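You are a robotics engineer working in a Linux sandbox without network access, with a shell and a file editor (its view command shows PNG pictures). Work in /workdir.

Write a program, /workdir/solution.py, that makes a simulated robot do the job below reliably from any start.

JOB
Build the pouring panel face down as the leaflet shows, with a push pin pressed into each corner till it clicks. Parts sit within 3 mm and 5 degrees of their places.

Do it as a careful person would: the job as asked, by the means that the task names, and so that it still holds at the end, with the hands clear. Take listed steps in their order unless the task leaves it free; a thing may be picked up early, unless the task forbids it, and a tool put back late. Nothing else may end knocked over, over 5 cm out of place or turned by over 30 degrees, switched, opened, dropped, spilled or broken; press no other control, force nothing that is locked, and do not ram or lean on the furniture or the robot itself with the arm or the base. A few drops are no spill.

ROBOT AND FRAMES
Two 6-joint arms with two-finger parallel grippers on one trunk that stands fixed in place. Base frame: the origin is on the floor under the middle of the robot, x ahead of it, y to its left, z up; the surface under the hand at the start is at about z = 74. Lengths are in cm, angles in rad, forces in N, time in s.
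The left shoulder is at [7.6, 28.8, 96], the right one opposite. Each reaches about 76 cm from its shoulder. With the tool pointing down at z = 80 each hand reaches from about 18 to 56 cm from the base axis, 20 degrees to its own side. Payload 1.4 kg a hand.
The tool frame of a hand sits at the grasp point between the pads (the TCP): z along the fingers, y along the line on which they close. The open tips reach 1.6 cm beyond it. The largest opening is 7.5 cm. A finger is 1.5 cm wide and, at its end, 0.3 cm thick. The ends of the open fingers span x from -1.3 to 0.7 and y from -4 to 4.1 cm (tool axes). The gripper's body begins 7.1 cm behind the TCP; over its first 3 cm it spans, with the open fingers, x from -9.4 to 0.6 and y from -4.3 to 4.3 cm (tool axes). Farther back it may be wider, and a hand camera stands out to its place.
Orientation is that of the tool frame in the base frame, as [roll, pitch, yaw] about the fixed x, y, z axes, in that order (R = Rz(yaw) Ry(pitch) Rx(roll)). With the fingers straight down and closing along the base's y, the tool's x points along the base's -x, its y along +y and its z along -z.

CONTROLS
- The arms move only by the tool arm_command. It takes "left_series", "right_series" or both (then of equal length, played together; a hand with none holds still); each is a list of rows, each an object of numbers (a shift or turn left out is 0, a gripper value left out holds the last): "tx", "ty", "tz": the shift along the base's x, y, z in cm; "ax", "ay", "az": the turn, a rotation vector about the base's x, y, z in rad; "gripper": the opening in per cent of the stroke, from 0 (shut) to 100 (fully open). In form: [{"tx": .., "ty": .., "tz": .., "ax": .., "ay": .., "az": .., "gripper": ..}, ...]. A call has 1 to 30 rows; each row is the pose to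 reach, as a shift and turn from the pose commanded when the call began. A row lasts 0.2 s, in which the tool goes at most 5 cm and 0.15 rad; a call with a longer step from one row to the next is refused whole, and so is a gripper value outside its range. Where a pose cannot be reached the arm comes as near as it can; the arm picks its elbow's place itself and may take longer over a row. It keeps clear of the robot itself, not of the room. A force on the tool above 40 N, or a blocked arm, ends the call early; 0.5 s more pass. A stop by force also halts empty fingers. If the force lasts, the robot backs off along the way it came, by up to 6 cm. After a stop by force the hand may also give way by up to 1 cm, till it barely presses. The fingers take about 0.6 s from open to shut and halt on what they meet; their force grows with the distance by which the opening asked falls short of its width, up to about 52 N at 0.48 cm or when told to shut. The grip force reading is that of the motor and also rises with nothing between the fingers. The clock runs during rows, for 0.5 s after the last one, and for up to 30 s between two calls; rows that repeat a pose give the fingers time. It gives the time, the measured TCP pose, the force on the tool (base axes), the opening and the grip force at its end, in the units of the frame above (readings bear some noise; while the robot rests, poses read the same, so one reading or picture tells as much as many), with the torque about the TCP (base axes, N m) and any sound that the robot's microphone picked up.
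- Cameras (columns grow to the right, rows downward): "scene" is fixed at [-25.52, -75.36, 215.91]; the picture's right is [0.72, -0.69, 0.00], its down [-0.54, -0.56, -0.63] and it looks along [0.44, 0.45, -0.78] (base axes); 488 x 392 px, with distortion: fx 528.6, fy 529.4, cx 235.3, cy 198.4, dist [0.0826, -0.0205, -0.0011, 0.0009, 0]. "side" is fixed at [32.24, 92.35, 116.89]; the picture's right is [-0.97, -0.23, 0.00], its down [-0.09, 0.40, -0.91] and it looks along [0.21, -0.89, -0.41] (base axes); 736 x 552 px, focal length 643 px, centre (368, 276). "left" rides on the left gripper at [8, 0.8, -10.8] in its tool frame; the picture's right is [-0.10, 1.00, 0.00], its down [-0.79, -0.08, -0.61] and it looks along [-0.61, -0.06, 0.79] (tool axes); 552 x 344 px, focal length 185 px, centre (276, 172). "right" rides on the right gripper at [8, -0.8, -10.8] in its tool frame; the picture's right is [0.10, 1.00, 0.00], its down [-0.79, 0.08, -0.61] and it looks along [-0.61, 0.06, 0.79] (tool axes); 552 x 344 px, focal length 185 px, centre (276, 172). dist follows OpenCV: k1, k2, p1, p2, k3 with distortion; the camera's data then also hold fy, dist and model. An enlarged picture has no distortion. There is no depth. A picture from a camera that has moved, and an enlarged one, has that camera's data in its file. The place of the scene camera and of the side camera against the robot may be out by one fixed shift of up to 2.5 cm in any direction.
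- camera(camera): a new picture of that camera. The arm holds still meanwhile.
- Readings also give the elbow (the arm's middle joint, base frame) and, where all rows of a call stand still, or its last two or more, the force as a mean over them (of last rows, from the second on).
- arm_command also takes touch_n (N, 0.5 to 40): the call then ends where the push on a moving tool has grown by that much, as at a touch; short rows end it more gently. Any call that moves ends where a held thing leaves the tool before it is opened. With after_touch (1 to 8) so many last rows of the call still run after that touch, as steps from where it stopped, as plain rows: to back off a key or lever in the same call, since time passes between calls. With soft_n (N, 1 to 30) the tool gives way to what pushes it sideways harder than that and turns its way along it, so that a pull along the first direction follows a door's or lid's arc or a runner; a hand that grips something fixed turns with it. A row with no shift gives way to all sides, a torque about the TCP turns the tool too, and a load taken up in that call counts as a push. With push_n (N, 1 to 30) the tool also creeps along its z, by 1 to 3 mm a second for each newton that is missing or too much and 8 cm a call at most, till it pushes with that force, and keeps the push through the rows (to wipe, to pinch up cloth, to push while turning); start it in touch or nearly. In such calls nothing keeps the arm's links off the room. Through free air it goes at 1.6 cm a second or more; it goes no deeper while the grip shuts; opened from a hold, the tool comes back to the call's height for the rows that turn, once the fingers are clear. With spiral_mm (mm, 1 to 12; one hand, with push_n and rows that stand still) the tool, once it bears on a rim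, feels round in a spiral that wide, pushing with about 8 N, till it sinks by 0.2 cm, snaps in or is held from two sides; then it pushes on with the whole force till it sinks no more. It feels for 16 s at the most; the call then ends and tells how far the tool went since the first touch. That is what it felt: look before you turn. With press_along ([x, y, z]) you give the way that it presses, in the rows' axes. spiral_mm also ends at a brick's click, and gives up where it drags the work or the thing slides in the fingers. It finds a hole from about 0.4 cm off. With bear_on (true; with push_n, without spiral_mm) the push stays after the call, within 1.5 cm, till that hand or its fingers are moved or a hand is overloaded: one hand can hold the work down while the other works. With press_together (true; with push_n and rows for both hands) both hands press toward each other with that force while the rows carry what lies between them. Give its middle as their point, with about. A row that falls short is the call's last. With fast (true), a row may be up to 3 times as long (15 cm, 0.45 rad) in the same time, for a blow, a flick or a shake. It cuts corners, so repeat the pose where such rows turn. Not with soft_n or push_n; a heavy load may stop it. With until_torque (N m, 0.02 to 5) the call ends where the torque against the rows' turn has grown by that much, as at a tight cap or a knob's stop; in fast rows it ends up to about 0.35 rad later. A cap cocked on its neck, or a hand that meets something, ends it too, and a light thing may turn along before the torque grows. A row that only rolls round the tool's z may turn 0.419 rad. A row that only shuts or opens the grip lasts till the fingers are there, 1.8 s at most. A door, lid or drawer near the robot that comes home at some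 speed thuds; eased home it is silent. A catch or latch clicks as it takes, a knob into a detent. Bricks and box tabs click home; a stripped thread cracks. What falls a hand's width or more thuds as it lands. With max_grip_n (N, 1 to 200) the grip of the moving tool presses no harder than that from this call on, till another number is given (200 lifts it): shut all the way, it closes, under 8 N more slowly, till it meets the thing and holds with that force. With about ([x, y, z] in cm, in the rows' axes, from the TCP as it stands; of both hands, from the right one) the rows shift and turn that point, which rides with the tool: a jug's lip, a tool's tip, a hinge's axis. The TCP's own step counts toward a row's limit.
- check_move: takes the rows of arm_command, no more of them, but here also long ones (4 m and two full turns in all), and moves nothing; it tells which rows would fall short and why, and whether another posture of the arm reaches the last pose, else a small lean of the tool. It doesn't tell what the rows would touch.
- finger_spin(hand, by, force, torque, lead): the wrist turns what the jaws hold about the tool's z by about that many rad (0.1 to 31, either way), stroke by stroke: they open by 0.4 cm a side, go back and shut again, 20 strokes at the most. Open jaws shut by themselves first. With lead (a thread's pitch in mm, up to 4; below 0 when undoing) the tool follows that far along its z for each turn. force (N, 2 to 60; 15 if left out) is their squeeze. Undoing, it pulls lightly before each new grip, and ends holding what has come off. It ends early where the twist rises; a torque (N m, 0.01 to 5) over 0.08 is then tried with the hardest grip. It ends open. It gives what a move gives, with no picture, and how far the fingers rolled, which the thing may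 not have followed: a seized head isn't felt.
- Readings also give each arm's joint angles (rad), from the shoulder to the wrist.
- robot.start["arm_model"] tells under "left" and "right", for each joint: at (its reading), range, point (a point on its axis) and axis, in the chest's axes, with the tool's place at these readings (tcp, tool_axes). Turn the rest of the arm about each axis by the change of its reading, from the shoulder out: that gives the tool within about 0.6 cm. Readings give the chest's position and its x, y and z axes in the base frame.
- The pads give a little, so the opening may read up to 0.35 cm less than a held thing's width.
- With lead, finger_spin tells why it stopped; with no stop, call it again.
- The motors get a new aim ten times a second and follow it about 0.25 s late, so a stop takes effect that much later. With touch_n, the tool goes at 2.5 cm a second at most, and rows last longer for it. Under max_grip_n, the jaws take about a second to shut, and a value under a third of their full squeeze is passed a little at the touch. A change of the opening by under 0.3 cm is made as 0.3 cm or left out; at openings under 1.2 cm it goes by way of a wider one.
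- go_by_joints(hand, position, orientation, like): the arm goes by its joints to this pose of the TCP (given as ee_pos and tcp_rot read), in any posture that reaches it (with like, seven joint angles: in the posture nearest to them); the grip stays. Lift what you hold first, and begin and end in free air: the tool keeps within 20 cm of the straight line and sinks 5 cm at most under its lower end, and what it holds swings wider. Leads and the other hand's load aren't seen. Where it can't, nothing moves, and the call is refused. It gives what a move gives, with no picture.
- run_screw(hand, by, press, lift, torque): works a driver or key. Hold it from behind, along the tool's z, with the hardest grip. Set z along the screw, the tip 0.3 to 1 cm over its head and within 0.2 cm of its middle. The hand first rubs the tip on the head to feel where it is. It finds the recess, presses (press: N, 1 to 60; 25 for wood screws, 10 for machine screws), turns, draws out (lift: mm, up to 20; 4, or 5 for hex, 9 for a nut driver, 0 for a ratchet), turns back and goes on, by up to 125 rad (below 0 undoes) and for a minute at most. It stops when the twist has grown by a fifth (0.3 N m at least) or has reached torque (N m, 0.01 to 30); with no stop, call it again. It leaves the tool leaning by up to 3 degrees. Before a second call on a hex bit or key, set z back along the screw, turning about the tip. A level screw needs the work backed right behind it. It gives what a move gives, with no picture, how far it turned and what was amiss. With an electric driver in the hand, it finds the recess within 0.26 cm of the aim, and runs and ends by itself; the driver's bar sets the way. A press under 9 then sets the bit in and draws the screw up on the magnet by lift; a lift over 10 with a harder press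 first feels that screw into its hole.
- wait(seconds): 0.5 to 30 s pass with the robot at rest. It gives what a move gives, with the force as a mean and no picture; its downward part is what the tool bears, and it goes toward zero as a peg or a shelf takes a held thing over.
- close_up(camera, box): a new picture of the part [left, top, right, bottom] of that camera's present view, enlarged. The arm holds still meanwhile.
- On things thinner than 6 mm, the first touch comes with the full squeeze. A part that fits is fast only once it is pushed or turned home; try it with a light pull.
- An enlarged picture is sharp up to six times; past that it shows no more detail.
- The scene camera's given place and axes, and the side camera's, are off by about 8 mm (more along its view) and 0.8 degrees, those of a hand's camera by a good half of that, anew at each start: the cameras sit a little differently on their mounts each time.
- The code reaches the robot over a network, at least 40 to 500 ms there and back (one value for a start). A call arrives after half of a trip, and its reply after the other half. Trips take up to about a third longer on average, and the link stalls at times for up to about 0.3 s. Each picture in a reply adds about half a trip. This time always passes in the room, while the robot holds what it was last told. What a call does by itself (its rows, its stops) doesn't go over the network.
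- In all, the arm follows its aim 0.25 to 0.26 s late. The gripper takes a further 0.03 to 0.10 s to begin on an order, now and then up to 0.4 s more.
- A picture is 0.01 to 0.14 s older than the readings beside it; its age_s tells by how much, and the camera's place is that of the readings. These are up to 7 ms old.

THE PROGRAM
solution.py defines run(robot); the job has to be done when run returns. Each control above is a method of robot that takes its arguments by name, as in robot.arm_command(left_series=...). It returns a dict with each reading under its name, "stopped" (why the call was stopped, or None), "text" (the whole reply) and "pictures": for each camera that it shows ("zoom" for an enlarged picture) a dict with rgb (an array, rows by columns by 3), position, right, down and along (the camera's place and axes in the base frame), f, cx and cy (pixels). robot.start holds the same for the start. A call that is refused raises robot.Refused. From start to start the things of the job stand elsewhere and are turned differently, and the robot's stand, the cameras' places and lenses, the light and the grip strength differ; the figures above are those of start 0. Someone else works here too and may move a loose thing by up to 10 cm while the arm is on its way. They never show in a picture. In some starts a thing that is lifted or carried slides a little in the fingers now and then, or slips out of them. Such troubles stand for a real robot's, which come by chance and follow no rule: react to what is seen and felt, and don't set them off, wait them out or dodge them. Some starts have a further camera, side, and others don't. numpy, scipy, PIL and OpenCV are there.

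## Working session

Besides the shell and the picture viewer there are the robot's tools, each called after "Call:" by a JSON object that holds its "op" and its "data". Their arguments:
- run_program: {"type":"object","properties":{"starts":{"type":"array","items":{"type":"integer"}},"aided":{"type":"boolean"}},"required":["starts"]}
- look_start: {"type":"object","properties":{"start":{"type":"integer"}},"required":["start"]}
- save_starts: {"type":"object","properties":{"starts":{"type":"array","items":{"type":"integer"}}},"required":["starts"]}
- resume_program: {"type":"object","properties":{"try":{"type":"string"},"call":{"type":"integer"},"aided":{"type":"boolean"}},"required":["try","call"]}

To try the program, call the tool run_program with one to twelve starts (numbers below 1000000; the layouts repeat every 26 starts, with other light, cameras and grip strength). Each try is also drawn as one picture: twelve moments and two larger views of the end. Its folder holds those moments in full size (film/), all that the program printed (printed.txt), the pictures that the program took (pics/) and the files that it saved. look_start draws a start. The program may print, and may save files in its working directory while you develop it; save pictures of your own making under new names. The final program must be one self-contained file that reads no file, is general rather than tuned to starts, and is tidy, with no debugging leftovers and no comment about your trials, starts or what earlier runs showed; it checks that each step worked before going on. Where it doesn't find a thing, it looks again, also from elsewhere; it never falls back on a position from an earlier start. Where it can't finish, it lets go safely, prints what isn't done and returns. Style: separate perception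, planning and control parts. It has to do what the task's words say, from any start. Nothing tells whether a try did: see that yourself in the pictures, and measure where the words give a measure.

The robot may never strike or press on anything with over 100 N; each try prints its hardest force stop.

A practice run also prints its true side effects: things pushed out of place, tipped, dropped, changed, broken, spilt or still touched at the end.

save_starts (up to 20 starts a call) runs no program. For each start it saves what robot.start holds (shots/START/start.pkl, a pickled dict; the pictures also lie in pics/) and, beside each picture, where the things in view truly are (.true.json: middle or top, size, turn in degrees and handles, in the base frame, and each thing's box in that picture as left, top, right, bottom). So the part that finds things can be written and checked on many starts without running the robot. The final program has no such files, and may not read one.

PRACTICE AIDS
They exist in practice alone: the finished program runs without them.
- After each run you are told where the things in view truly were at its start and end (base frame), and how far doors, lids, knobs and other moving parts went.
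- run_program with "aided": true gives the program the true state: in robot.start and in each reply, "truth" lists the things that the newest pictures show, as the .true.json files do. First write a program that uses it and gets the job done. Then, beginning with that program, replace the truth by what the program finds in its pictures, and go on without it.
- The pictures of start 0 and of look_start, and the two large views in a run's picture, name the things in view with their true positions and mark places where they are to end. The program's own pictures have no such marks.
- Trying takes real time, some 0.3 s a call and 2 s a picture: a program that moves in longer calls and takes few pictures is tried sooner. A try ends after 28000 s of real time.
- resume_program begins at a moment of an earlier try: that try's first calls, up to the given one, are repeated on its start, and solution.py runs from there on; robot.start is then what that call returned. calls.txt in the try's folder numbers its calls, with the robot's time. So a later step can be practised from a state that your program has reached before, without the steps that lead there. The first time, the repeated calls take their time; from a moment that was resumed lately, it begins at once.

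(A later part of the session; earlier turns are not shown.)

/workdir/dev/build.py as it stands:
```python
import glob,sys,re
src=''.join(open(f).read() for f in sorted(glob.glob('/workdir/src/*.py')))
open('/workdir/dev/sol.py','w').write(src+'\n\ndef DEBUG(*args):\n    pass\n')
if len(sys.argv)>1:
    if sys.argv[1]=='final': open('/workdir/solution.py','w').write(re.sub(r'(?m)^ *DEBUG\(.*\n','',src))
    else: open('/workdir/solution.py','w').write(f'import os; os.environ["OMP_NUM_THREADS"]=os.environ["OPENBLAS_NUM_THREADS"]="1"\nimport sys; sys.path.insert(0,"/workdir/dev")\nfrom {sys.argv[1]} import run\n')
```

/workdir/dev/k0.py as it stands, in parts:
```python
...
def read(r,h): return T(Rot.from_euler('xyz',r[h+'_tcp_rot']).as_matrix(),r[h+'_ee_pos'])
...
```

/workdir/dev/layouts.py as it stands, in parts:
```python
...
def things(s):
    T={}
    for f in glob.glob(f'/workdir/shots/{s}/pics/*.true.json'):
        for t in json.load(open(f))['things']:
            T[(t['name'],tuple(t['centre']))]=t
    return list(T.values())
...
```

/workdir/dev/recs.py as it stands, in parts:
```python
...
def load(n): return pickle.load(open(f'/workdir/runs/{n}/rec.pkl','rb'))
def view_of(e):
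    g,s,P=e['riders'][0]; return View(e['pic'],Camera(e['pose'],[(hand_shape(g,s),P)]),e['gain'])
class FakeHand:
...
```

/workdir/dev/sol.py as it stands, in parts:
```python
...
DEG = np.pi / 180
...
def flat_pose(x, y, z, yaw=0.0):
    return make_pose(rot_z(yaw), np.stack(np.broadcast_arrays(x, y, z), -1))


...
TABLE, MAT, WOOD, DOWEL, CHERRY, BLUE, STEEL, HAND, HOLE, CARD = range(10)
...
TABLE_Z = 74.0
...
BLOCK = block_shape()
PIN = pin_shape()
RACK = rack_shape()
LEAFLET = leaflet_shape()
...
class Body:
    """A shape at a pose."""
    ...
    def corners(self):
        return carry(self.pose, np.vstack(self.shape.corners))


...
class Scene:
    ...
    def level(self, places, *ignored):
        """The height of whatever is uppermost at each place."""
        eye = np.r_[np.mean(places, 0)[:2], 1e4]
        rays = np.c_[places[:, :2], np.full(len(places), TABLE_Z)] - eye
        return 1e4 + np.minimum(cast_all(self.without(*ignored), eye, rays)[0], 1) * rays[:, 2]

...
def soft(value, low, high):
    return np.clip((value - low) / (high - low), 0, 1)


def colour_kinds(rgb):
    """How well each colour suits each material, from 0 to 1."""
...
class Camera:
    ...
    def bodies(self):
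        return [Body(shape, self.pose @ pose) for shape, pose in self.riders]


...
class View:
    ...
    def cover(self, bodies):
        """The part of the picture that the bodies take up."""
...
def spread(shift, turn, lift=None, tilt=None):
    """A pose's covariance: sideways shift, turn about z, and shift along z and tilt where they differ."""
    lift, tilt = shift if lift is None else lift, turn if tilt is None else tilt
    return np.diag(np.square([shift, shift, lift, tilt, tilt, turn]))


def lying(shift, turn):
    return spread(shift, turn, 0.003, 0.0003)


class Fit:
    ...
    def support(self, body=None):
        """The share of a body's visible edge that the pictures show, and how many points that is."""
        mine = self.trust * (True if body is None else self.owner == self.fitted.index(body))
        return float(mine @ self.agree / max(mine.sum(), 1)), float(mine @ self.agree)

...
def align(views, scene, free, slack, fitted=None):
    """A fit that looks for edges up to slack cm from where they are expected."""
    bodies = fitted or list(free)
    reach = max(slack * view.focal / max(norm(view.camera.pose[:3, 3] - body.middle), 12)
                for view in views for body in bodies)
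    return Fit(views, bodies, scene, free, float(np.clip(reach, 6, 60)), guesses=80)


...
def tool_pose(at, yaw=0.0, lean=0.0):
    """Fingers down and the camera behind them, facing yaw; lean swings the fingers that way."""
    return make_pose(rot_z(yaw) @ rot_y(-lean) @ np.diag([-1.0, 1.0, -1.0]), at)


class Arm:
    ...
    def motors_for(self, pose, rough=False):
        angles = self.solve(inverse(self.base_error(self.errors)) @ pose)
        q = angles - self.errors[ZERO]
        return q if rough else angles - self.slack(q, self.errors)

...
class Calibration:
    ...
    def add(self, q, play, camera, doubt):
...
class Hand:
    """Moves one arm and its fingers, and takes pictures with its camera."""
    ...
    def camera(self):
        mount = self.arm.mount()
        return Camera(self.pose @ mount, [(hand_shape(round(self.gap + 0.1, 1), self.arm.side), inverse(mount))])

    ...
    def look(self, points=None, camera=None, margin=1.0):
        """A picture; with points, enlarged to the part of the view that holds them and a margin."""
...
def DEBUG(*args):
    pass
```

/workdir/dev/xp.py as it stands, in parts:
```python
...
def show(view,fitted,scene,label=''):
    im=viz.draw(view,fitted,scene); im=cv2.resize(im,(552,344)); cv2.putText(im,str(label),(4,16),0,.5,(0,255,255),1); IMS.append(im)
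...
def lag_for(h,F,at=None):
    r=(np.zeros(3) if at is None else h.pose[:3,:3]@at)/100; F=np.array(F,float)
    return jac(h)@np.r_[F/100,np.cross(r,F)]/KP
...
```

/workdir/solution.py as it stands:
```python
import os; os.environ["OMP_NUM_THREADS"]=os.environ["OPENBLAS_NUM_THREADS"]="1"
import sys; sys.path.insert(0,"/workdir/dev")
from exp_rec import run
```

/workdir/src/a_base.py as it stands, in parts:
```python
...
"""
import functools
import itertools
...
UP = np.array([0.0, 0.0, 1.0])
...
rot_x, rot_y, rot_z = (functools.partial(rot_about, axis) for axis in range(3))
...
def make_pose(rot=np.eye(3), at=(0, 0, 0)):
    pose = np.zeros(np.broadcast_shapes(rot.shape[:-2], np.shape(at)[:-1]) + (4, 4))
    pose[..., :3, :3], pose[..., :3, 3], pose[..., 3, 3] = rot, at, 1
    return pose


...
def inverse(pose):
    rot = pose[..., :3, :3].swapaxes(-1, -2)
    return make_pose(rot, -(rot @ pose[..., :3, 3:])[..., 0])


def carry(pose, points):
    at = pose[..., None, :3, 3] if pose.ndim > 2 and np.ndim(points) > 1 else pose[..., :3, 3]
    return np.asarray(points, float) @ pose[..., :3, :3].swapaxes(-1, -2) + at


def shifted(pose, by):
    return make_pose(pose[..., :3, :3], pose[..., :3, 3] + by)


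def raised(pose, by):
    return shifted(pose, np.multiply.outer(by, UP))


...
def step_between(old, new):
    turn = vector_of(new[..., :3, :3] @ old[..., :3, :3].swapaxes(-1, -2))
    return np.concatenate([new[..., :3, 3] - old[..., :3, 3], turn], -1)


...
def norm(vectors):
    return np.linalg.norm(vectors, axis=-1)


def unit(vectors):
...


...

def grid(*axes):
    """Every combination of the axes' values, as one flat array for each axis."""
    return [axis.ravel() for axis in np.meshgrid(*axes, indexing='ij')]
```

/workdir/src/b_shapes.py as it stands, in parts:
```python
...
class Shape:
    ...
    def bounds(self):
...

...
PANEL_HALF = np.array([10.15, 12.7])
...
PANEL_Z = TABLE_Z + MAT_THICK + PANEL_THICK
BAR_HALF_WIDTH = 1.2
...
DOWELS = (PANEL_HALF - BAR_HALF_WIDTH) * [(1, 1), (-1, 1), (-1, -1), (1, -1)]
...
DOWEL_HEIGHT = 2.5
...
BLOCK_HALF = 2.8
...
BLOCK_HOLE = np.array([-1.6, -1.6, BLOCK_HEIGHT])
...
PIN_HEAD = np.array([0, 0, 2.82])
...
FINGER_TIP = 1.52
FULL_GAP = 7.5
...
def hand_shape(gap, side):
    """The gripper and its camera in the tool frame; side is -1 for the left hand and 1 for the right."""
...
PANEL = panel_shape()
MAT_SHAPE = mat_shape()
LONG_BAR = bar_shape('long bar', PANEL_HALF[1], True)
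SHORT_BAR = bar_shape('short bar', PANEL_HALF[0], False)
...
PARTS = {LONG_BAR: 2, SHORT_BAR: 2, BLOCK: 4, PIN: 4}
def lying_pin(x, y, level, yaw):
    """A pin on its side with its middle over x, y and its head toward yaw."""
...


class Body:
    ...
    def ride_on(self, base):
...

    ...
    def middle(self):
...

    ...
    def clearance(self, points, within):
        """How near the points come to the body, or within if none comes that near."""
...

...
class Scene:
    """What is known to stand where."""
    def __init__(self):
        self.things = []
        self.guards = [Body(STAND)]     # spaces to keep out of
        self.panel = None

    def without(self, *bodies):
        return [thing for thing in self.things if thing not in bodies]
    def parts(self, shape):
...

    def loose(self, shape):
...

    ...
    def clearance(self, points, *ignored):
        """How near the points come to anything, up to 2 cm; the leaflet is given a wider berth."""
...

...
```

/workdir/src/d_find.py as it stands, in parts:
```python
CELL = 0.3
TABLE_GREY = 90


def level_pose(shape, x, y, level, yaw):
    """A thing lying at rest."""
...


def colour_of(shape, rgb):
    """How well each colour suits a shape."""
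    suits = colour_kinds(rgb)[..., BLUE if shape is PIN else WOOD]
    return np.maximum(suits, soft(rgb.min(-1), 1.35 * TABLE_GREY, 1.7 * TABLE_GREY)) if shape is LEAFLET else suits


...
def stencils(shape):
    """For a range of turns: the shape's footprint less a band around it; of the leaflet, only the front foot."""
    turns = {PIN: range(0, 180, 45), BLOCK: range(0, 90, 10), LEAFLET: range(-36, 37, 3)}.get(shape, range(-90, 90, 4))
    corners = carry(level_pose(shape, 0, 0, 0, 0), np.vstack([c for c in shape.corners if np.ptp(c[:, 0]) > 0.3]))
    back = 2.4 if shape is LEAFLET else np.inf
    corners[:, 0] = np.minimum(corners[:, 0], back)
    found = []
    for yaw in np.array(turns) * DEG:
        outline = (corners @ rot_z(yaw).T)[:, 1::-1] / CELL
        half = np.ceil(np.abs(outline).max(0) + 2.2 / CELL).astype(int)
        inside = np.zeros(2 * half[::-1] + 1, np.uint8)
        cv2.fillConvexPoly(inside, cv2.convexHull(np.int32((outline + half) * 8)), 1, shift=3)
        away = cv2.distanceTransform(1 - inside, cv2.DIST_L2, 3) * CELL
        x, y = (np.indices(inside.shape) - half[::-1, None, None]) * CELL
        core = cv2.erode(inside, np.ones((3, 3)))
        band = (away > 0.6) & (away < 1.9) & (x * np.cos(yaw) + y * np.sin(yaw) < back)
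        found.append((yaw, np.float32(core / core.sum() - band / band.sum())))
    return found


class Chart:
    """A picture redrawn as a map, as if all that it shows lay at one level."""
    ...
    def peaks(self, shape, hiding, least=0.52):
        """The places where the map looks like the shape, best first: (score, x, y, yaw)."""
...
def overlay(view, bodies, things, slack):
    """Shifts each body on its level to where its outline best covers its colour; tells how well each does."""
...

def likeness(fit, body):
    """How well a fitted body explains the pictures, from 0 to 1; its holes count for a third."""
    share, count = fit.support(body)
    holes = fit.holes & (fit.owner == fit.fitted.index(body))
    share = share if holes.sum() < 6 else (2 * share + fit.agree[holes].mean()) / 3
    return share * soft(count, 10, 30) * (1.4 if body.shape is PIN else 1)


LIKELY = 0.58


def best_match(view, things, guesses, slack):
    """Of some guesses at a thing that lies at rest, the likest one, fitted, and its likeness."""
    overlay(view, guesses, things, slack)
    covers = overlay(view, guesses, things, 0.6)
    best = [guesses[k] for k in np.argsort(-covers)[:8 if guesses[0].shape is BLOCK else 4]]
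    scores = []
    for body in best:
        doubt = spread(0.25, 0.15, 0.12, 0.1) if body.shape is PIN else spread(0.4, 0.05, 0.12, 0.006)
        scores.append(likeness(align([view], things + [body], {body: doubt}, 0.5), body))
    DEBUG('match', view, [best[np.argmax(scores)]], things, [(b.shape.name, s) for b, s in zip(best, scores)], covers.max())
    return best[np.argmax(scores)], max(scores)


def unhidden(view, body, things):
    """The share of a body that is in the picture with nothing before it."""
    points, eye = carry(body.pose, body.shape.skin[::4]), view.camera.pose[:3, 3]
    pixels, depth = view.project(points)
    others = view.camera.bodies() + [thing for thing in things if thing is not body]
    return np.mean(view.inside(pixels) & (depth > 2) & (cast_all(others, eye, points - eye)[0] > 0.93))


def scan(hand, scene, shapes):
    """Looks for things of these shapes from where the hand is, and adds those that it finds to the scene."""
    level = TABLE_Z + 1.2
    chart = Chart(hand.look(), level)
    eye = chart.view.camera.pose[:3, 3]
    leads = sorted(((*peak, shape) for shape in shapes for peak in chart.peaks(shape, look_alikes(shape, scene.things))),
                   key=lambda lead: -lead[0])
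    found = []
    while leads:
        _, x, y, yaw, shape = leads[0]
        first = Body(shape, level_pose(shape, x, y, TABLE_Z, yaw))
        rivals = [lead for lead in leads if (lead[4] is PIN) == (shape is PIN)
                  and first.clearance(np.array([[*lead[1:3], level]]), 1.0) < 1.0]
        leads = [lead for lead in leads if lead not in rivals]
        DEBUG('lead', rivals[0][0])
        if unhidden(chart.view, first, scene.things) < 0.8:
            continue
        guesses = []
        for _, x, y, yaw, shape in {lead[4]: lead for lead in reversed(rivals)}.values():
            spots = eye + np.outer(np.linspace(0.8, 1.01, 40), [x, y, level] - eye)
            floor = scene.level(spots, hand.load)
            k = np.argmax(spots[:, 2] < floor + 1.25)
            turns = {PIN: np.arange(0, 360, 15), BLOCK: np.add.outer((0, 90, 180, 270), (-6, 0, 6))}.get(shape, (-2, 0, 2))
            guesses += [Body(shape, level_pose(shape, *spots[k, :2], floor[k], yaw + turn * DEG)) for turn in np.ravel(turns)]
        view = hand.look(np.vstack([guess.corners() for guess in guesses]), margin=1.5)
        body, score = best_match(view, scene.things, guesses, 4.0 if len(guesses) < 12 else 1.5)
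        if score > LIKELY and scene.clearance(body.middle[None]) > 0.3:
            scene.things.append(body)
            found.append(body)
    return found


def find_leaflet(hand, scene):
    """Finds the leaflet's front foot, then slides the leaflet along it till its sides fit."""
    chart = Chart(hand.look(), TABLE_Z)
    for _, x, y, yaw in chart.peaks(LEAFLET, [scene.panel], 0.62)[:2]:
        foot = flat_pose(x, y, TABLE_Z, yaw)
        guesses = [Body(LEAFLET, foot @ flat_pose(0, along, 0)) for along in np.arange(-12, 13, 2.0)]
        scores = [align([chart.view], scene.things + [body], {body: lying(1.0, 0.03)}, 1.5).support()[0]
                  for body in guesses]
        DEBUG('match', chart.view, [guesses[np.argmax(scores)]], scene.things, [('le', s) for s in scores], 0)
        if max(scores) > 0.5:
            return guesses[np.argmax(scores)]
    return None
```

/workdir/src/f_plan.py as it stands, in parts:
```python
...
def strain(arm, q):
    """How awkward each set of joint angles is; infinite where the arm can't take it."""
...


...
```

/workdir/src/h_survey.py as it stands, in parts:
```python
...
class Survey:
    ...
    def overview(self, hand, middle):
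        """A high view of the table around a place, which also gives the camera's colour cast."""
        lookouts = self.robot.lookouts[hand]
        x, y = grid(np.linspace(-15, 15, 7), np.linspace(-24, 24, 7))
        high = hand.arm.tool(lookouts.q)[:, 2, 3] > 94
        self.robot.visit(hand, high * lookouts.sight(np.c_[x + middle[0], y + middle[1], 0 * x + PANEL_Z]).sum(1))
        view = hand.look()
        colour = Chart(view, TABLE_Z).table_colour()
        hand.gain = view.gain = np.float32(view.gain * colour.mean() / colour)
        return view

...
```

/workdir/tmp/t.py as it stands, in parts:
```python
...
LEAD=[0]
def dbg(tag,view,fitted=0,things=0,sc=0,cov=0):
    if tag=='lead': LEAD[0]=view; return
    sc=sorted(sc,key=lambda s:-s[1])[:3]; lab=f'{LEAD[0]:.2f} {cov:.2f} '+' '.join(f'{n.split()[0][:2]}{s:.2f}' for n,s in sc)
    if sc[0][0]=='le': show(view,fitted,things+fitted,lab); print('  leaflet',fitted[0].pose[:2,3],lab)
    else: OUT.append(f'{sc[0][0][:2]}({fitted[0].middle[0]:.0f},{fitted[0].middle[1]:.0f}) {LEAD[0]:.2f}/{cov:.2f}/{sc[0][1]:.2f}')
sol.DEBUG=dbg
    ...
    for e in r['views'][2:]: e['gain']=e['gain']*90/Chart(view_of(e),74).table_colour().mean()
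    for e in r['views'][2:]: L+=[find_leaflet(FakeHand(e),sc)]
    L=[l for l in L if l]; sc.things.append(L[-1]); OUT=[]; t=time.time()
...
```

View /workdir/tmp/a.png

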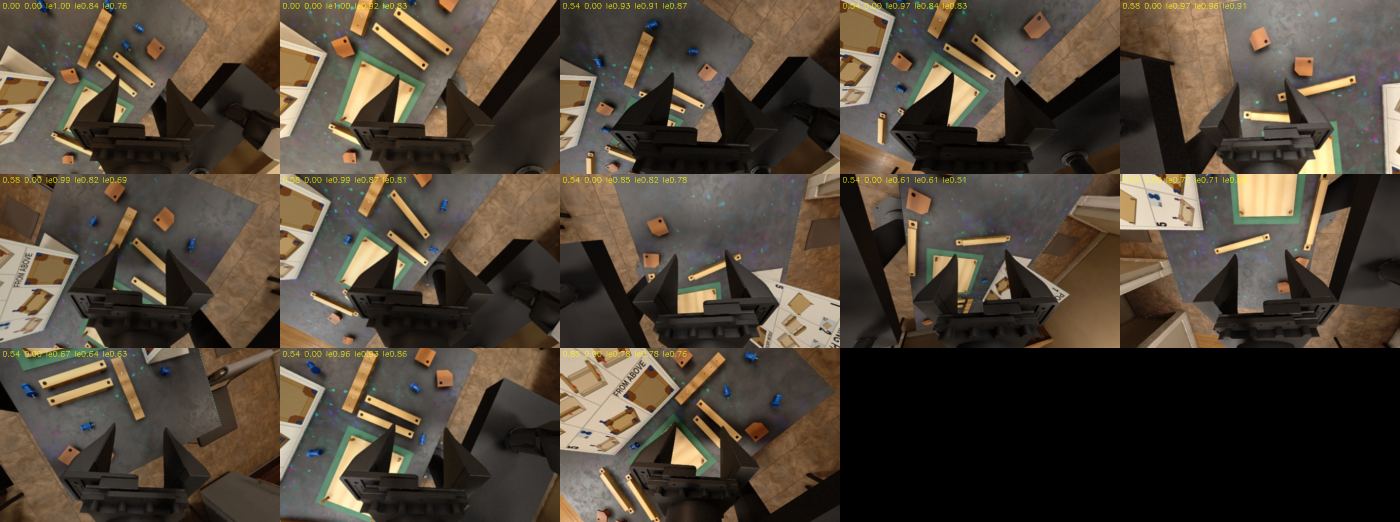

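```bash
cd /workdir; python3 - <<'EOF'
p='/workdir/src/d_find.py'; s=open(p).read()
a=s.index('def likeness'); b=s.index('def unhidden')
s=s[:a]+'''def likeness(fit, body):
    """How well a fitted body explains the pictures, scaled to the contrast of its edges; holes count for a third."""
    share, count = fit.support(body)
    holes = fit.holes & (fit.owner == fit.fitted.index(body))
    share = share if holes.sum() < 6 else (2 * share + fit.agree[holes].mean()) / 3
    return share * soft(count, 10, 30) * {PIN: 1.55, BLOCK: 1.2, RACK: 0.82}.get(body.shape, 1)


def guesses_at(shape, x, y, level, yaw):
    """Groups of near guesses at a thing whose footprint is known, one group for each way that it may face."""
    if shape is PIN:
        turns = np.arange(0, 360, 15).reshape(4, 6)
    else:
        turns = np.add.outer((0, 90, 180, 270), (-6, 0, 6)) if shape is BLOCK else [(-2, 0, 2)]
    return [[Body(shape, level_pose(shape, x, y, level, yaw + turn * DEG)) for turn in group] for group in turns]


def best_match(view, things, groups, slack):
    """Of groups of guesses at a thing that lies at rest, the likest one, fitted, and its likeness."""
    best, scores = [], []
    for group in groups:
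        overlay(view, group, things, slack)
        body = group[overlay(view, group, things, 0.6).argmax()]
        doubt = spread(0.25, 0.15, 0.12, 0.1) if body.shape is PIN else spread(0.4, 0.05, 0.12, 0.006)
        best.append(body)
        scores.append(likeness(align([view], things + [body], {body: doubt}, 0.5), body))
    DEBUG('match', view, [best[np.argmax(scores)]], things, [(b.shape.name, s) for b, s in zip(best, scores)])
    return best[np.argmax(scores)], max(scores)


'''+s[b:]
a=s.index('        guesses = []\n'); b=s.index('        if score > LIKELY')
s=s[:a]+'''        groups = []
        for _, x, y, yaw, shape in {lead[4]: lead for lead in reversed(rivals)}.values():
            spots = eye + np.outer(np.linspace(0.8, 1.01, 40), [x, y, level] - eye)
            floor = scene.level(spots, hand.load)
            k = np.argmax(spots[:, 2] < floor + 1.25)
            groups += guesses_at(shape, *spots[k, :2], floor[k], yaw)
        view = hand.look(np.vstack([group[0].corners() for group in groups]), margin=1.5)
        body, score = best_match(view, scene.things, groups, 1.5 if first.shape in (PIN, BLOCK) else 4.0)
'''+s[b:]
s=s.replace('TABLE_GREY = 90\n','TABLE_GREY = 90     # the brightness to which pictures of the table are brought\nLIKELY = 0.62\n')
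s=s.replace('''    suits = colour_kinds(rgb)[..., BLUE if shape is PIN else WOOD]
    return np.maximum(suits, soft(rgb.min(-1), 1.35 * TABLE_GREY, 1.7 * TABLE_GREY)) if shape is LEAFLET else suits
''','''    suits = colour_kinds(rgb)[..., BLUE if shape is PIN else WOOD]
    return np.maximum(suits, whiteness(rgb)) if shape is LEAFLET else suits
''')
s=s.replace('''def colour_of''','''def whiteness(rgb):
    return soft(rgb.min(-1), 1.3 * TABLE_GREY, 1.6 * TABLE_GREY) * soft(np.ptp(rgb, axis=-1) / (rgb.max(-1) + 1), 0.3, 0.2)


def colour_of''')
s=s[:s.index('def find_leaflet')]+'''def find_leaflet(view, scene):
    """Finds the leaflet's front foot, then slides the leaflet along it till its sides fit."""
    for _, x, y, yaw in Chart(view, TABLE_Z).peaks(LEAFLET, [scene.panel], 0.6)[:4]:
        guesses = [Body(LEAFLET, flat_pose(x, y, TABLE_Z, yaw) @ flat_pose(0, along, 0)) for along in range(-14, 15, 2)]
        fits = [align([view], scene.things + [body], {body: lying(1.0, 0.03)}, 1.5).support() for body in guesses]
        (share, _), leaflet = max(zip(fits, guesses), key=lambda pair: pair[0][0] * pair[0][1])
        board = view.cover([leaflet]) > view.cover(view.camera.bodies())
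        DEBUG('match', view, [leaflet], scene.things, [('le', share), ('w', whiteness(view.image * view.gain)[board].mean())])
        if share > 0.6 and whiteness(view.image * view.gain)[board].mean() > 0.3:
            return leaflet
    return None
'''
open(p,'w').write(s)
p='/workdir/src/h_survey.py'; s=open(p).read()
s=s.replace("view.gain * colour.mean() / colour","view.gain * TABLE_GREY / colour")
open(p,'w').write(s)
p='/workdir/tmp/t.py'; s=open(p).read()
s=s.replace("find_leaflet(FakeHand(e),sc)","find_leaflet(view_of(e),sc)").replace("sc=sorted(sc,key=lambda s:-s[1])[:3]","sc=sc if sc[0][0]=='le' else sorted(sc,key=lambda s:-s[1])[:3]")
s=s.replace("    if sc[0][0]=='le': show(view,fitted,things+fitted,lab); print","    if sc[0][0]=='le': print").replace("    else: OUT.append","    elif LEAD[0]>.7 and sc[0][1]<.72: show(view,fitted,things+fitted,lab)\n    if sc[0][0]!='le' and sc[0][1]>.4: OUT.append").replace("/{cov:.2f}/","/")
open(p,'w').write(s)
EOF
python3 dev/build.py exp_rec; export OMP_NUM_THREADS=1 OPENBLAS_NUM_THREADS=1; python3 tmp/t.py 0 5
```

```text
017_start0
  leaflet [72.39 19.1 ] 0.00 0.00 le0.97 w0.31
  leaflet [72.27 18.44] 0.00 0.00 le1.00 w0.38
co(48,35) 0.96/0.81; co(40,48) 0.96/0.91; lo(48,25) 0.69/0.93; lo(31,22) 0.63/0.94; co(63,-8) 0.96/0.90; co(40,-35) 0.95/0.97; ra(61,-25) 0.93/0.79; sh(42,-23) 0.92/0.80; pu(49,-30) 0.90/0.91; pu(49,-38) 0.90/0.79; pu(80,-25) 0.85/0.79; pu(61,-38) 0.79/1.09; sh(46,-16) 0.69/0.86; ra(48,-55) 0.54/0.43
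[2, 2, 4, 4, 1] 7.5
018_start39
  leaflet [62.72 52.95] 0.54 0.00 le0.59 w0.13
  leaflet [73.29 22.35] 0.54 0.00 le0.99 w0.39
  leaflet [73.27 22.24] 0.54 0.00 le0.97 w0.34
co(41,50) 0.96/0.81; co(53,49) 0.96/1.06; lo(63,56) 0.94/0.94; lo(52,37) 0.80/0.73; co(35,-24) 0.97/0.93; pu(61,-28) 0.97/0.81; ra(60,-14) 0.97/0.77; co(65,13) 0.97/0.97; pu(73,-7) 0.96/0.84; pu(45,-28) 0.95/0.92; pu(63,24) 0.74/0.48; sh(45,-3) 0.91/0.95; lo(38,-10) 0.78/0.54; pu(63,24) 0.76/0.44
[2, 1, 4, 3, 1] 8.4
018_start43
  leaflet [81.54  6.19] 0.58 0.00 le0.94 w0.88
  leaflet [81.34  6.83] 0.58 0.00 le0.99 w0.55
  leaflet [81.69  6.75] 0.58 0.00 le0.99 w0.32
co(57,37) 0.96/0.88; lo(60,29) 0.80/0.82; co(44,47) 0.96/0.92; pu(80,-31) 0.97/0.77; co(56,-42) 0.95/0.71; co(76,-43) 0.90/0.76; pu(44,-38) 0.90/0.73; sh(52,-29) 0.71/0.94; pu(69,-6) 0.97/0.66; sh(46,-18) 0.88/0.82; pu(37,-23) 0.82/0.88
[1, 2, 4, 4, 0] 9.6
018_start50
  leaflet [90.34 29.83] 0.54 0.00 le0.85 w0.01
  leaflet [90.34 29.83] 0.54 0.00 le0.86 w0.01
  leaflet [90.34 29.83] 0.54 0.00 le0.84 w0.01
  leaflet [90.36 32.87] 0.54 0.00 le0.61 w0.02
  leaflet [66.79 -0.82] 0.54 0.00 le0.82 w0.44
  leaflet [90.42 39.98] 0.54 0.00 le0.72 w0.06
  leaflet [90.42 39.96] 0.54 0.00 le0.73 w0.06
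  leaflet [67.  -0.7] 0.54 0.00 le0.93 w0.71
  leaflet [ 90.33 -37.85] 0.54 0.00 le0.67 w0.01
  leaflet [ 53.58 -18.74] 0.54 0.00 le0.55 w0.04
  leaflet [66.86 -0.95] 0.54 0.00 le0.95 w0.46
co(31,46) 0.96/0.83; co(26,34) 0.91/0.85; lo(51,26) 0.80/0.90; pu(60,1) 0.95/0.71; lo(23,15) 0.68/0.82; ra(55,-29) 0.97/0.68; pu(27,-20) 0.95/0.87; pu(71,-26) 0.94/0.97; sh(41,-24) 0.93/0.97; sh(41,-19) 0.93/0.98; pu(37,-35) 0.84/0.87; co(29,-42) 0.95/0.76; co(38,-47) 0.85/0.75
[2, 2, 4, 4, 1] 11.9
018_start46
  leaflet [73.15  5.01] 0.85 0.00 le0.78 w0.47
pu(68,13) 0.97/0.66; lo(60,36) 0.96/0.76; co(46,47) 0.95/0.73; co(55,51) 0.94/0.75; lo(49,28) 0.90/0.90; pu(43,-38) 0.96/0.89; pu(57,-28) 0.93/0.98; ra(68,-24) 0.92/0.79; pu(60,-42) 0.91/0.90; co(40,-26) 0.88/0.91; co(78,-25) 0.71/0.86; sh(52,-19) 0.71/0.83; sh(52,-14) 0.54/0.50; sh(49,-14) 0.85/0.91; ra(32,-10) 0.78/0.61
[2, 2, 4, 4, 1] 6.9
```

View /workdir/tmp/a.png

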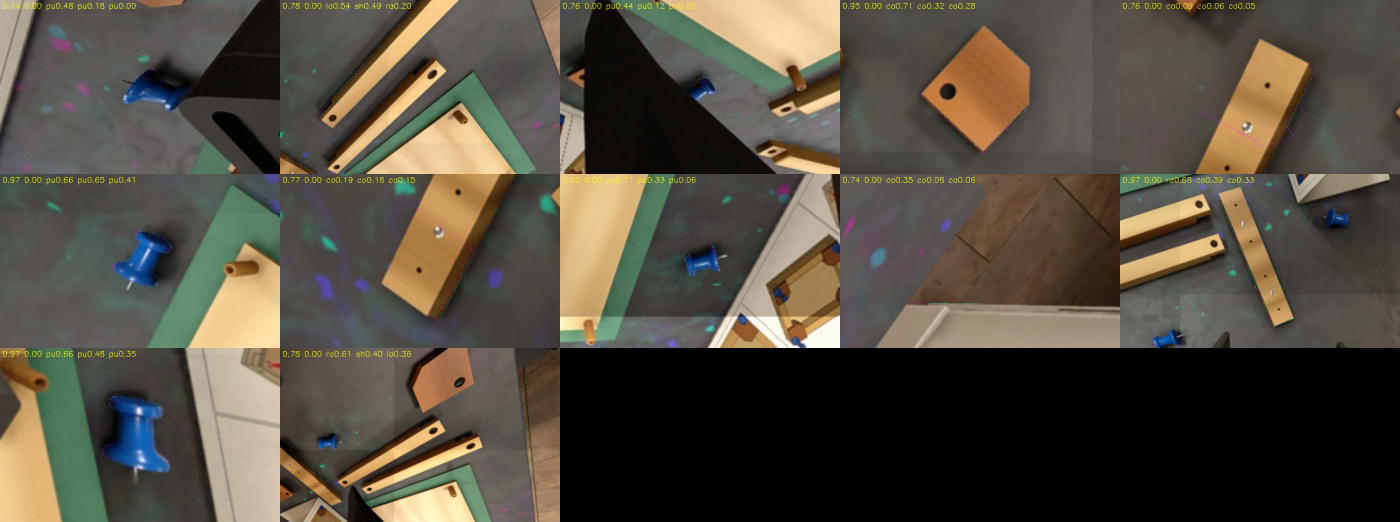

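```bash
cd /workdir; python3 - <<'EOF'
p='/workdir/src/d_find.py'; s=open(p).read()
s=s.replace('''    """Looks for things of these shapes from where the hand is, and adds those that it finds to the scene."""''','''    """Adds the things of these shapes that the hand now sees to the scene; gives places that want another look."""''')
s=s.replace('''    found = []
    while leads:
        _, x, y, yaw, shape = leads[0]''','''    unsure = []
    while leads:
        promise, x, y, yaw, shape = leads[0]''')
s=s.replace('''        DEBUG('lead', rivals[0][0])
        if unhidden(chart.view, first, scene.things) < 0.8:
            continue
''','''        if unhidden(chart.view, first, scene.things) < 0.8:
            unsure += [first] * (promise > 0.62)
            continue
''')
s=s.replace('''        if score > LIKELY and scene.clearance(body.middle[None]) > 0.3:
            scene.things.append(body)
            found.append(body)
    return found
''','''        if score > LIKELY and unhidden(view, body, scene.things) > 0.93 and scene.clearance(body.middle[None]) > 0.3:
            scene.things.append(body)
        elif promise > 0.7 or score > 0.5:
            unsure.append(first)
    return unsure
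''')
s=s.replace("    return best[np.argmax(scores)], max(scores)\n","""    body = best[np.argmax(scores)]
    if body.shape is PIN:
        body.pose = rolled(body.pose, np.cross(UP, body.pose[:3, 2]))
    return body, max(scores)
""")
s=s.replace("> 0.3:\n            return leaflet","> 0.22:\n            return leaflet")
open(p,'w').write(s)
p='/workdir/src/a_base.py'; s=open(p).read()
s=s.replace('''def grid(''','''def rolled(pose, toward):
    """The pose turned about its own z till its y is as near as it can be to a direction."""
    x, y, _ = toward @ pose[:3, :3]
    return pose @ make_pose(rot_z(np.arctan2(-x, y)))


def grid(''')
open(p,'w').write(s)

p='/workdir/src/f_plan.py'; s=open(p).read()
s+='''

HOVER = 5.5
RELAY_COST = 2.5


class Grasp:
    """A tool pose in a part's frame, the opening to come with, and whether it will do for mounting the part."""

    def __init__(self, pose, opening, cost, final=True):
        self.pose, self.opening, self.cost, self.final = pose, opening, cost, final


def pads_on(point, yaw, lean, depth):
    """The tool pose whose pads hold a point, with the lowest corner of their tips that far below it."""
    rot = tool_pose((0, 0, 0), yaw, lean)[:3, :3]
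    tip, inward = rot @ (0.14, 0, FINGER_TIP), rot @ (-0.2, 0, -0.98)
    lowest = min((rot @ (x, 0, FINGER_TIP))[2] for x in (0.73, -0.45))
    return make_pose(rot, point - tip - inward * (lowest + depth - tip[2]) / inward[2])


def bar_grasps(shape):
    """To mount a bar it is held near one end, so that the camera sees that end's hole and its dowel."""
    hole = shape.bounds[1][0] - BAR_HALF_WIDTH
    return [Grasp(flat_pose(0, 0, 0, flip) @ pads_on((along - hole, 0, 1.0), 0, lean * DEG, 0.7), 4.2,
                  (lean - 8) ** 2 / 2500 + 0.04 * abs(along - 7.5), along < 8)
            for flip in (0, np.pi) for along in (4.5, 6, 7.5, hole) for lean in range(-25, 46, 10)]


def block_grasps():
    """The plate lies on the bars at the end, so the tips may hardly reach below it."""
    return [Grasp(pads_on((0, 0, 1.65), side * np.pi / 2, lean * DEG, 0.45), FULL_GAP, (lean - 5) ** 2 / 2500)
            for side in range(4) for lean in range(-25, 46, 10)]


def pin_grasps():
    """A lying pin is taken by its head, with the tool leaning so far that it can then hold the pin upright."""
    pin = lying_pin(0, 0, 0, 0)
    final = {(0, -38): 0.1, (0, -35): 0.0, (0, -30): 0.2, (180, 45): 1.0}
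    ways = {(yaw, lean): (lean - 5) ** 2 / 5000 for yaw in (0, 180) for lean in range(-25, 46, 10)} | final
    return [Grasp(inverse(pin) @ pads_on(carry(pin, PIN_HEAD), yaw * DEG, lean * DEG, 0.75), 4.0, cost, (yaw, lean) in final)
            for (yaw, lean), cost in ways.items()]


GRASPS = {LONG_BAR: bar_grasps(LONG_BAR), SHORT_BAR: bar_grasps(SHORT_BAR), BLOCK: block_grasps(), PIN: pin_grasps()}
WIDTHS = {LONG_BAR: 2 * BAR_HALF_WIDTH, SHORT_BAR: 2 * BAR_HALF_WIDTH, BLOCK: 2 * BLOCK_HALF, PIN: 2.0}

# For each seat, in the panel's frame, the poses that are equally right there.
SEATS = {LONG_BAR: [flat_pose(x, 0, 0, np.array([-0.5, 0.5]) * np.pi) for x in DOWELS[:2, 0]],
         SHORT_BAR: [flat_pose(0, y, 0, np.array([0, np.pi])) for y in DOWELS[1:3, 1]],
         BLOCK: [flat_pose(*DOWELS[k], DOWEL_HEIGHT, np.array([np.pi + k * np.pi / 2])) @ make_pose(at=-BLOCK_HOLE)
                 for k in range(4)],
         PIN: [flat_pose(x, y, DOWEL_HEIGHT, np.arange(0, 360, 10) * DEG) for x, y in DOWELS]}


def free_seats(scene, shape):
    taken = [part.local[:3, 3] for part in scene.parts(shape) if part.base is scene.panel]
    return [seat for seat in SEATS[shape] if all(norm(seat[0, :3, 3] - place) > 3 for place in taken)]


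def backed(tool, by):
    """The tool pose drawn up by so much, within the plane of its pads."""
    across = tool[..., :3, 1]
    return shifted(tool, by * unit(UP - across * across[..., 2:]))


def effort(arm, tools):
    """The strain of working at each tool pose, and of coming to it from above."""
    return np.maximum(*(strain(arm, arm.motors_for(backed(tools, by), rough=True)) for by in (0, HOVER)))


def hand_fits(scene, arm, tool, opening, part):
    """Whether the open hand is clear there and on its way down; the tips may come down to a surface."""
    skin = hand_shape(opening, arm.side).skin
    tips = skin[:, 2] > -1.25
    return all(scene.clearance(carry(backed(tool, up), skin[~tips]), part) > 0.55
               and scene.clearance(carry(backed(tool, up + 0.55), skin[tips]), part) > 0.25 for up in (0, 1.5, 3.5))


def leeway(part):
    """Poses a little off a part's own, for which a grasp still takes it, and what they cost."""
    if part.shape is PIN:
        roll, turn = grid((0, -6, 6, -12, 12), (0, -10, 10, -20, 20))
        about, rot = PIN_HEAD, rot_x(turn * DEG) @ rot_z(roll * DEG)
        cost, lift = np.abs(roll) / 10 + np.abs(turn) / 20, 0.02 * np.abs(roll)
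    elif part.shape is BLOCK:
        turn = np.array([0, -8, 8, -15, 15])
        about, rot, cost, lift = np.zeros(3), rot_z(turn * DEG), np.abs(turn) / 12, 0 * turn
    else:
        roll = np.array([0, -6, 6, -12, 12])
        about, rot, cost, lift = UP, rot_x(roll * DEG), np.abs(roll) / 10, 0.035 * np.abs(roll)
    return raised(part.pose @ make_pose(rot, about) @ make_pose(at=-about), lift), cost


def relay_spots(scene, part):
    """Poses in which a part might be laid down: between the other things, where the table surely is."""
    x, y = grid(np.arange(20, 68, 3.5), np.arange(-50, 62, 3.5))
    places = np.c_[x, y, np.full(len(x), TABLE_Z)]
    places[:, 2] = scene.level(places, part)
    hull = ConvexHull(scene.extent).equations
    inside = (places[:, :2] @ hull[:, :2].T + hull[:, 2]).max(1) < -2.5
    flat = (places[:, 2] < TABLE_Z + 0.05) | (np.abs(places[:, 2] - scene.panel.pose[2, 3]) < 0.05)
    x, y, level = places[inside & flat].T
    spot, yaw = grid(np.arange(len(x)), np.arange(0, 360, 24) * DEG)
    return level_pose(part.shape, x[spot], y[spot], level[spot], yaw)


def spot_is_free(scene, part, pose):
    """Whether a part would have level room all round at a pose."""
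    low, high = part.shape.bounds
    x, y = grid(*(np.linspace(a - 1.8, b + 1.8, int(b - a) + 5) for a, b in zip(low[::2 if part.shape is PIN else 1][:2], high[::2 if part.shape is PIN else 1][:2])))
    around = carry(pose, np.c_[x, 0 * x, y] if part.shape is PIN else np.c_[x, y, 0 * x])
    return np.ptp(scene.level(around, part)) < 0.1


Move = collections.namedtuple('Move', 'cost part hand grasp take put seat')


class Planner:
    """Finds the cheapest way for a part to a seat, laying it down to take it anew up to twice on the way."""

    def __init__(self, scene, hands):
        self.scene, self.hands = scene, hands
        self.failures = collections.Counter()     # by (hand, grasp)

    def plan(self, part, seats, relays=2):
        """The first move of that way, or None."""
        scene = self.scene
        pairs = [(hand, grasp) for hand in self.hands for grasp in GRASPS[part.shape]]
        starts, start_cost = leeway(part)
        held = part.base in self.hands
        if held:
            pairs.append((part.base, Grasp(inverse(part.local), pairs[0][1].opening, 0.0, self.can_mount(part))))
            starts, start_cost = starts[:1], start_cost[:1]
        seats = np.vstack(seats)
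        goals = scene.panel.pose @ seats
        poses = np.vstack([starts, goals] + [relay_spots(scene, part)] * (relays > 0))
        begin, end, spots = np.split(np.arange(len(poses)), np.cumsum([len(starts), len(goals)]))
        cost = np.array([effort(hand.arm, poses @ grasp.pose) + (grasp.cost + self.failures[hand, grasp]) / 2
                         for hand, grasp in pairs])
        cost[:, begin] += start_cost
        cost[:, end] += 0.1 * (PANEL_HALF[0] - (goals - scene.panel.pose)[:, 0, 3])
        cost[:, spots] += 0.004 * norm(poses[spots, :2, 3] - scene.panel.pose[:2, 3])
        cost[np.ix_([not grasp.final for _, grasp in pairs], end)] = np.inf
        if held:
            cost[:, 0] = np.r_[np.full(len(pairs) - 1, np.inf), 0]
        checked = {(len(pairs) - 1, 0)} if held else set()
        for _ in range(1500):
            total, chain = self.cheapest(cost, begin, end, spots, relays)
            if not np.isfinite(total):
                return None
            for pair, pose in [step for step in chain if step not in checked]:
                hand, grasp = pairs[pair]
                if pose >= len(starts) + len(goals) and not spot_is_free(scene, part, poses[pose]):
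                    cost[:, pose] = np.inf
                elif not hand_fits(scene, hand.arm, poses[pose] @ grasp.pose, grasp.opening, part):
                    cost[pair, pose] = np.inf
                else:
                    checked.add((pair, pose))
                    continue
                break
            else:
                (pair, first), (_, second) = chain[:2]
                hand, grasp = pairs[pair]
                seat = seats[second - len(starts)] if len(chain) == 2 else None
                return Move(total, part, hand, grasp, poses[first] @ grasp.pose, poses[second], seat)
        return None

    @staticmethod
    def can_mount(part):
        """Whether a part is held much as by one of the grasps for mounting it."""
        steps = step_between(inverse(part.local), np.array([grasp.pose for grasp in GRASPS[part.shape] if grasp.final]))
        return bool(np.any((norm(steps[:, :3]) < 1.6) & (norm(steps[:, 3:]) < 0.45)))

    @staticmethod
    def cheapest(cost, begin, end, spots, relays):
        """The cheapest chain of (pair, pose) through the table of costs, and its total."""
        arrive, leave, between = cost[:, begin].min(1), cost[:, end].min(1), cost[:, spots]
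        layers, totals = [], [arrive + leave]
        for _ in range(relays):
            laid = arrive[:, None] + between
            taken = laid.min(0) + RELAY_COST + between
            layers.append((laid, taken))
            arrive = taken.min(1)
            totals.append(arrive + leave)
        count, pair = np.unravel_index(np.argmin(totals), np.shape(totals))
        chain = [(pair, end[cost[pair, end].argmin()])]
        for laid, taken in reversed(layers[:count]):
            spot = taken[pair].argmin()
            chain.append((pair, spots[spot]))
            pair = laid[:, spot].argmin()
            chain.append((pair, spots[spot]))
        chain.append((pair, begin[cost[pair, begin].argmin()]))
        return np.min(totals), chain[::-1]

    def next_move(self, parts, seats):
        """The cheapest first move of any of these parts."""
        for relays in (0, 2):
            moves = [move for move in (self.plan(part, seats, relays) for part in parts) if move]
            if moves and (relays or min(move.cost for move in moves) < 2 * RELAY_COST):
                return min(moves, key=lambda move: move.cost)
        return None

    def press_pose(self, pin, busy):
        """The hand and the tool pose to press a standing pin home: pads on its head, tips over its flange."""
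        yaw, lean = grid(np.arange(0, 360, 10) * DEG, np.arange(0, 36, 5) * DEG)
        tools = tool_pose(pin.pose[:3, 3] + 0.6 * UP, yaw, lean) @ make_pose(at=-PRESS_POINT)
        options = []
        for hand in self.hands:
            costs = effort(hand.arm, tools) + lean + 0.7 * (hand is not busy)
            for k in np.flatnonzero(np.isfinite(costs)):
                q = hand.arm.motors_for(tools[k])
                lag = hand.arm.lag_for(q, -PRESS_FORCE * UP, PRESS_POINT)
                options.append((costs[k] + strain(hand.arm, q + lag) + 40 * lag[3:] @ lag[3:], hand, tools[k]))
        for cost, hand, tool in sorted(options, key=lambda option: option[0]):
            if np.isfinite(cost) and hand_fits(self.scene, hand.arm, tool, 4.0, pin):
                return hand, tool
        return None, None


PRESS_POINT = np.array([0.6, 0, FINGER_TIP])
PRESS_FORCE = 26.0
'''
open(p,'w').write(s)
p='/workdir/src/a_base.py'; s=open(p).read()
s=s.replace("import functools","import collections\nimport functools"); open(p,'w').write(s)
p='/workdir/src/b_shapes.py'; s=open(p).read()
s=s.replace("        self.panel = None\n","        self.panel = None\n        self.extent = None              # points that are surely on the table\n"); open(p,'w').write(s)
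EOF
python3 dev/build.py exp_rec
cat > dev/plansim.py <<'EOF'
"""planner dry run on the true layouts"""
from xp import *
import layouts
class F: start=pickle.load(open('/workdir/shots/0/start.pkl','rb'))
def scene_of(s,rng):
    sc=Scene(); T=layouts.things(s); P=[t for t in T if t['name']=='birch panel']; px,py=P[0]['centre'][:2] if P else (52,7)
    sc.panel=Body(PANEL,flat_pose(px,py,PANEL_Z)); sc.things+=[sc.panel,Body(MAT_SHAPE,flat_pose(px,py,74)),Body(LEAFLET,flat_pose(px+25.5,py+3,74)),Body(RACK,flat_pose(px+14.5,py-31,74,np.pi/2))]
    for t in T:
        x,y,_=t['centre']; a=t['yaw']*DEG; S={'long bar':LONG_BAR,'short bar':SHORT_BAR,'corner block':BLOCK,'blue push pin':PIN}.get(t['name'])
        if S: sc.things.append(Body(S,level_pose(S,x,y,74,rng.uniform(0,7) if S is PIN else a+np.pi*(S is BLOCK))))
    rack=sc.things[3]
    if min(rack.clearance(carry(b.pose,b.shape.skin),1) for b in sc.things[4:])<0: sc.things.remove(rack)
    sc.extent=np.vstack([b.corners()[:,:2] for b in sc.things]); return sc
if __name__=='__main__':
  for s in map(int,sys.argv[1:]):
    sc=scene_of(s,np.random.default_rng(s)); H=[Hand(F,n) for n in('right','left')]; P=Planner(sc,H); out=''; t0=time.time()
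    for shape in PARTS:
        out+=' | '
        for it in range(14):
            seats=free_seats(sc,shape)
            if not seats: break
            m=P.next_move(sc.loose(shape),seats)
            if m is None:
                if shape is LONG_BAR and sc.panel.pose[0,3]>50 and len(seats)==1: sc.panel.pose=shifted(sc.panel.pose,[-3.5,0,0]); out+='PULL '; continue
                p=max(sc.loose(shape),key=lambda p:p.middle[0]); a=min(H,key=lambda h:norm(p.middle-h.arm.root)); d=(a.arm.root-p.middle)*[1,1,0]; out+=f'DRAG{norm(d):.0f} '; p.pose=shifted(p.pose,6*unit(d)); continue
            m.part.pose=m.put; out+=f"{m.hand.name[0]}{m.cost:.1f}{'r' if m.seat is None else ''}{'B' if m.grasp.cost==1 else ''} "
            if m.seat is not None:
                m.part.ride_on(sc.panel)
                if shape is PIN and P.press_pose(m.part,m.hand)[0] is None: out+='NOPRESS '
    print(s,out,round(time.time()-t0),'s',flush=True)
EOF
export OMP_NUM_THREADS=1 OPENBLAS_NUM_THREADS=1; (timeout 550 python3 dev/plansim.py 0 1 2 3 4 5 > tmp/p1.txt 2>&1 &  timeout 550 python3 dev/plansim.py 6 7 8 13 16 17 > tmp/p2.txt 2>&1; wait); cat tmp/p1.txt tmp/p2.txt
```

```text
0  | l0.2 l1.9  | r1.0 l2.0  | l0.3 r0.4 l1.8 r2.2  | r1.1B r2.8r r0.1 DRAG75 DRAG69 r4.5B DRAG56 r4.6r r1.9  5 s
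1  | l0.4 l1.9  | r1.0 r1.3  | l0.3 r0.4 l1.8 r1.8  | r1.1 r1.1B r4.6r r1.9 r4.7r r1.9  3 s
2  | l0.2 l1.9  | r1.0 r1.9  | l0.3 r0.6 l1.9 r2.1  | l2.1B r2.9r r0.1 r6.6r l1.9 DRAG67 DRAG61 DRAG55 r3.3  5 s
3  | l0.1 l1.9  | l1.0 r1.1  | l0.3 l0.6 r2.6 DRAG69 r4.9r l1.8  | r0.7 r4.4 l3.6r l0.1 r7.3r l1.9  4 s
4  | l0.1 l1.9  | r1.0 l4.6r l1.0  | l0.3 r0.6 r1.8 l1.9  | r1.1B r2.8r r0.1 r4.9r r1.9 r5.1r r1.9  12 s
5  | l0.1 l2.2  | l1.0 l1.0  | l0.3 l0.3 r1.8 l1.9  | l1.1B r1.5B r4.6r r1.9 l4.6r l1.9  4 s
6  | l0.1 l2.0  | r1.0 l1.2  | l0.3 l0.6 r1.8 l4.6r l1.8  | r1.1B l2.7B r2.9B DRAG50 l4.4B  3 s
7  | l0.1 l1.9  | r1.0 l1.0  | l0.3 l0.3 r1.9 r1.9  | r1.1B l2.8r r0.1 l5.2r r1.9 r5.6r r1.9  7 s
8  | l0.1 l2.1  | r1.0 l2.2  | l0.3 r0.4 r1.9 l3.3  | r0.1 r0.8 l4.4B r4.7r l1.9  3 s
13  | l0.1 DRAG64 l3.2  | l1.0 l1.0  | l0.3 l0.4 r1.8 l4.9r l1.8  | r3.5B r2.8r r0.1 l3.0r l0.1 DRAG72 r6.7r r1.9  5 s
16  | l0.1 l3.1  | r1.0 l3.6  | l0.3 l0.4 r1.8 r1.9  | r1.1B r2.9B r2.8r l0.1 r4.7r r1.9  4 s
17  | l1.9 PULL l0.7  | r1.0 r1.4  | l0.3 r0.5 l1.8 DRAG71 r2.4  | r0.2 r2.8r r0.1 DRAG73 r3.5B DRAG66 r6.4r r1.9  5 s
```

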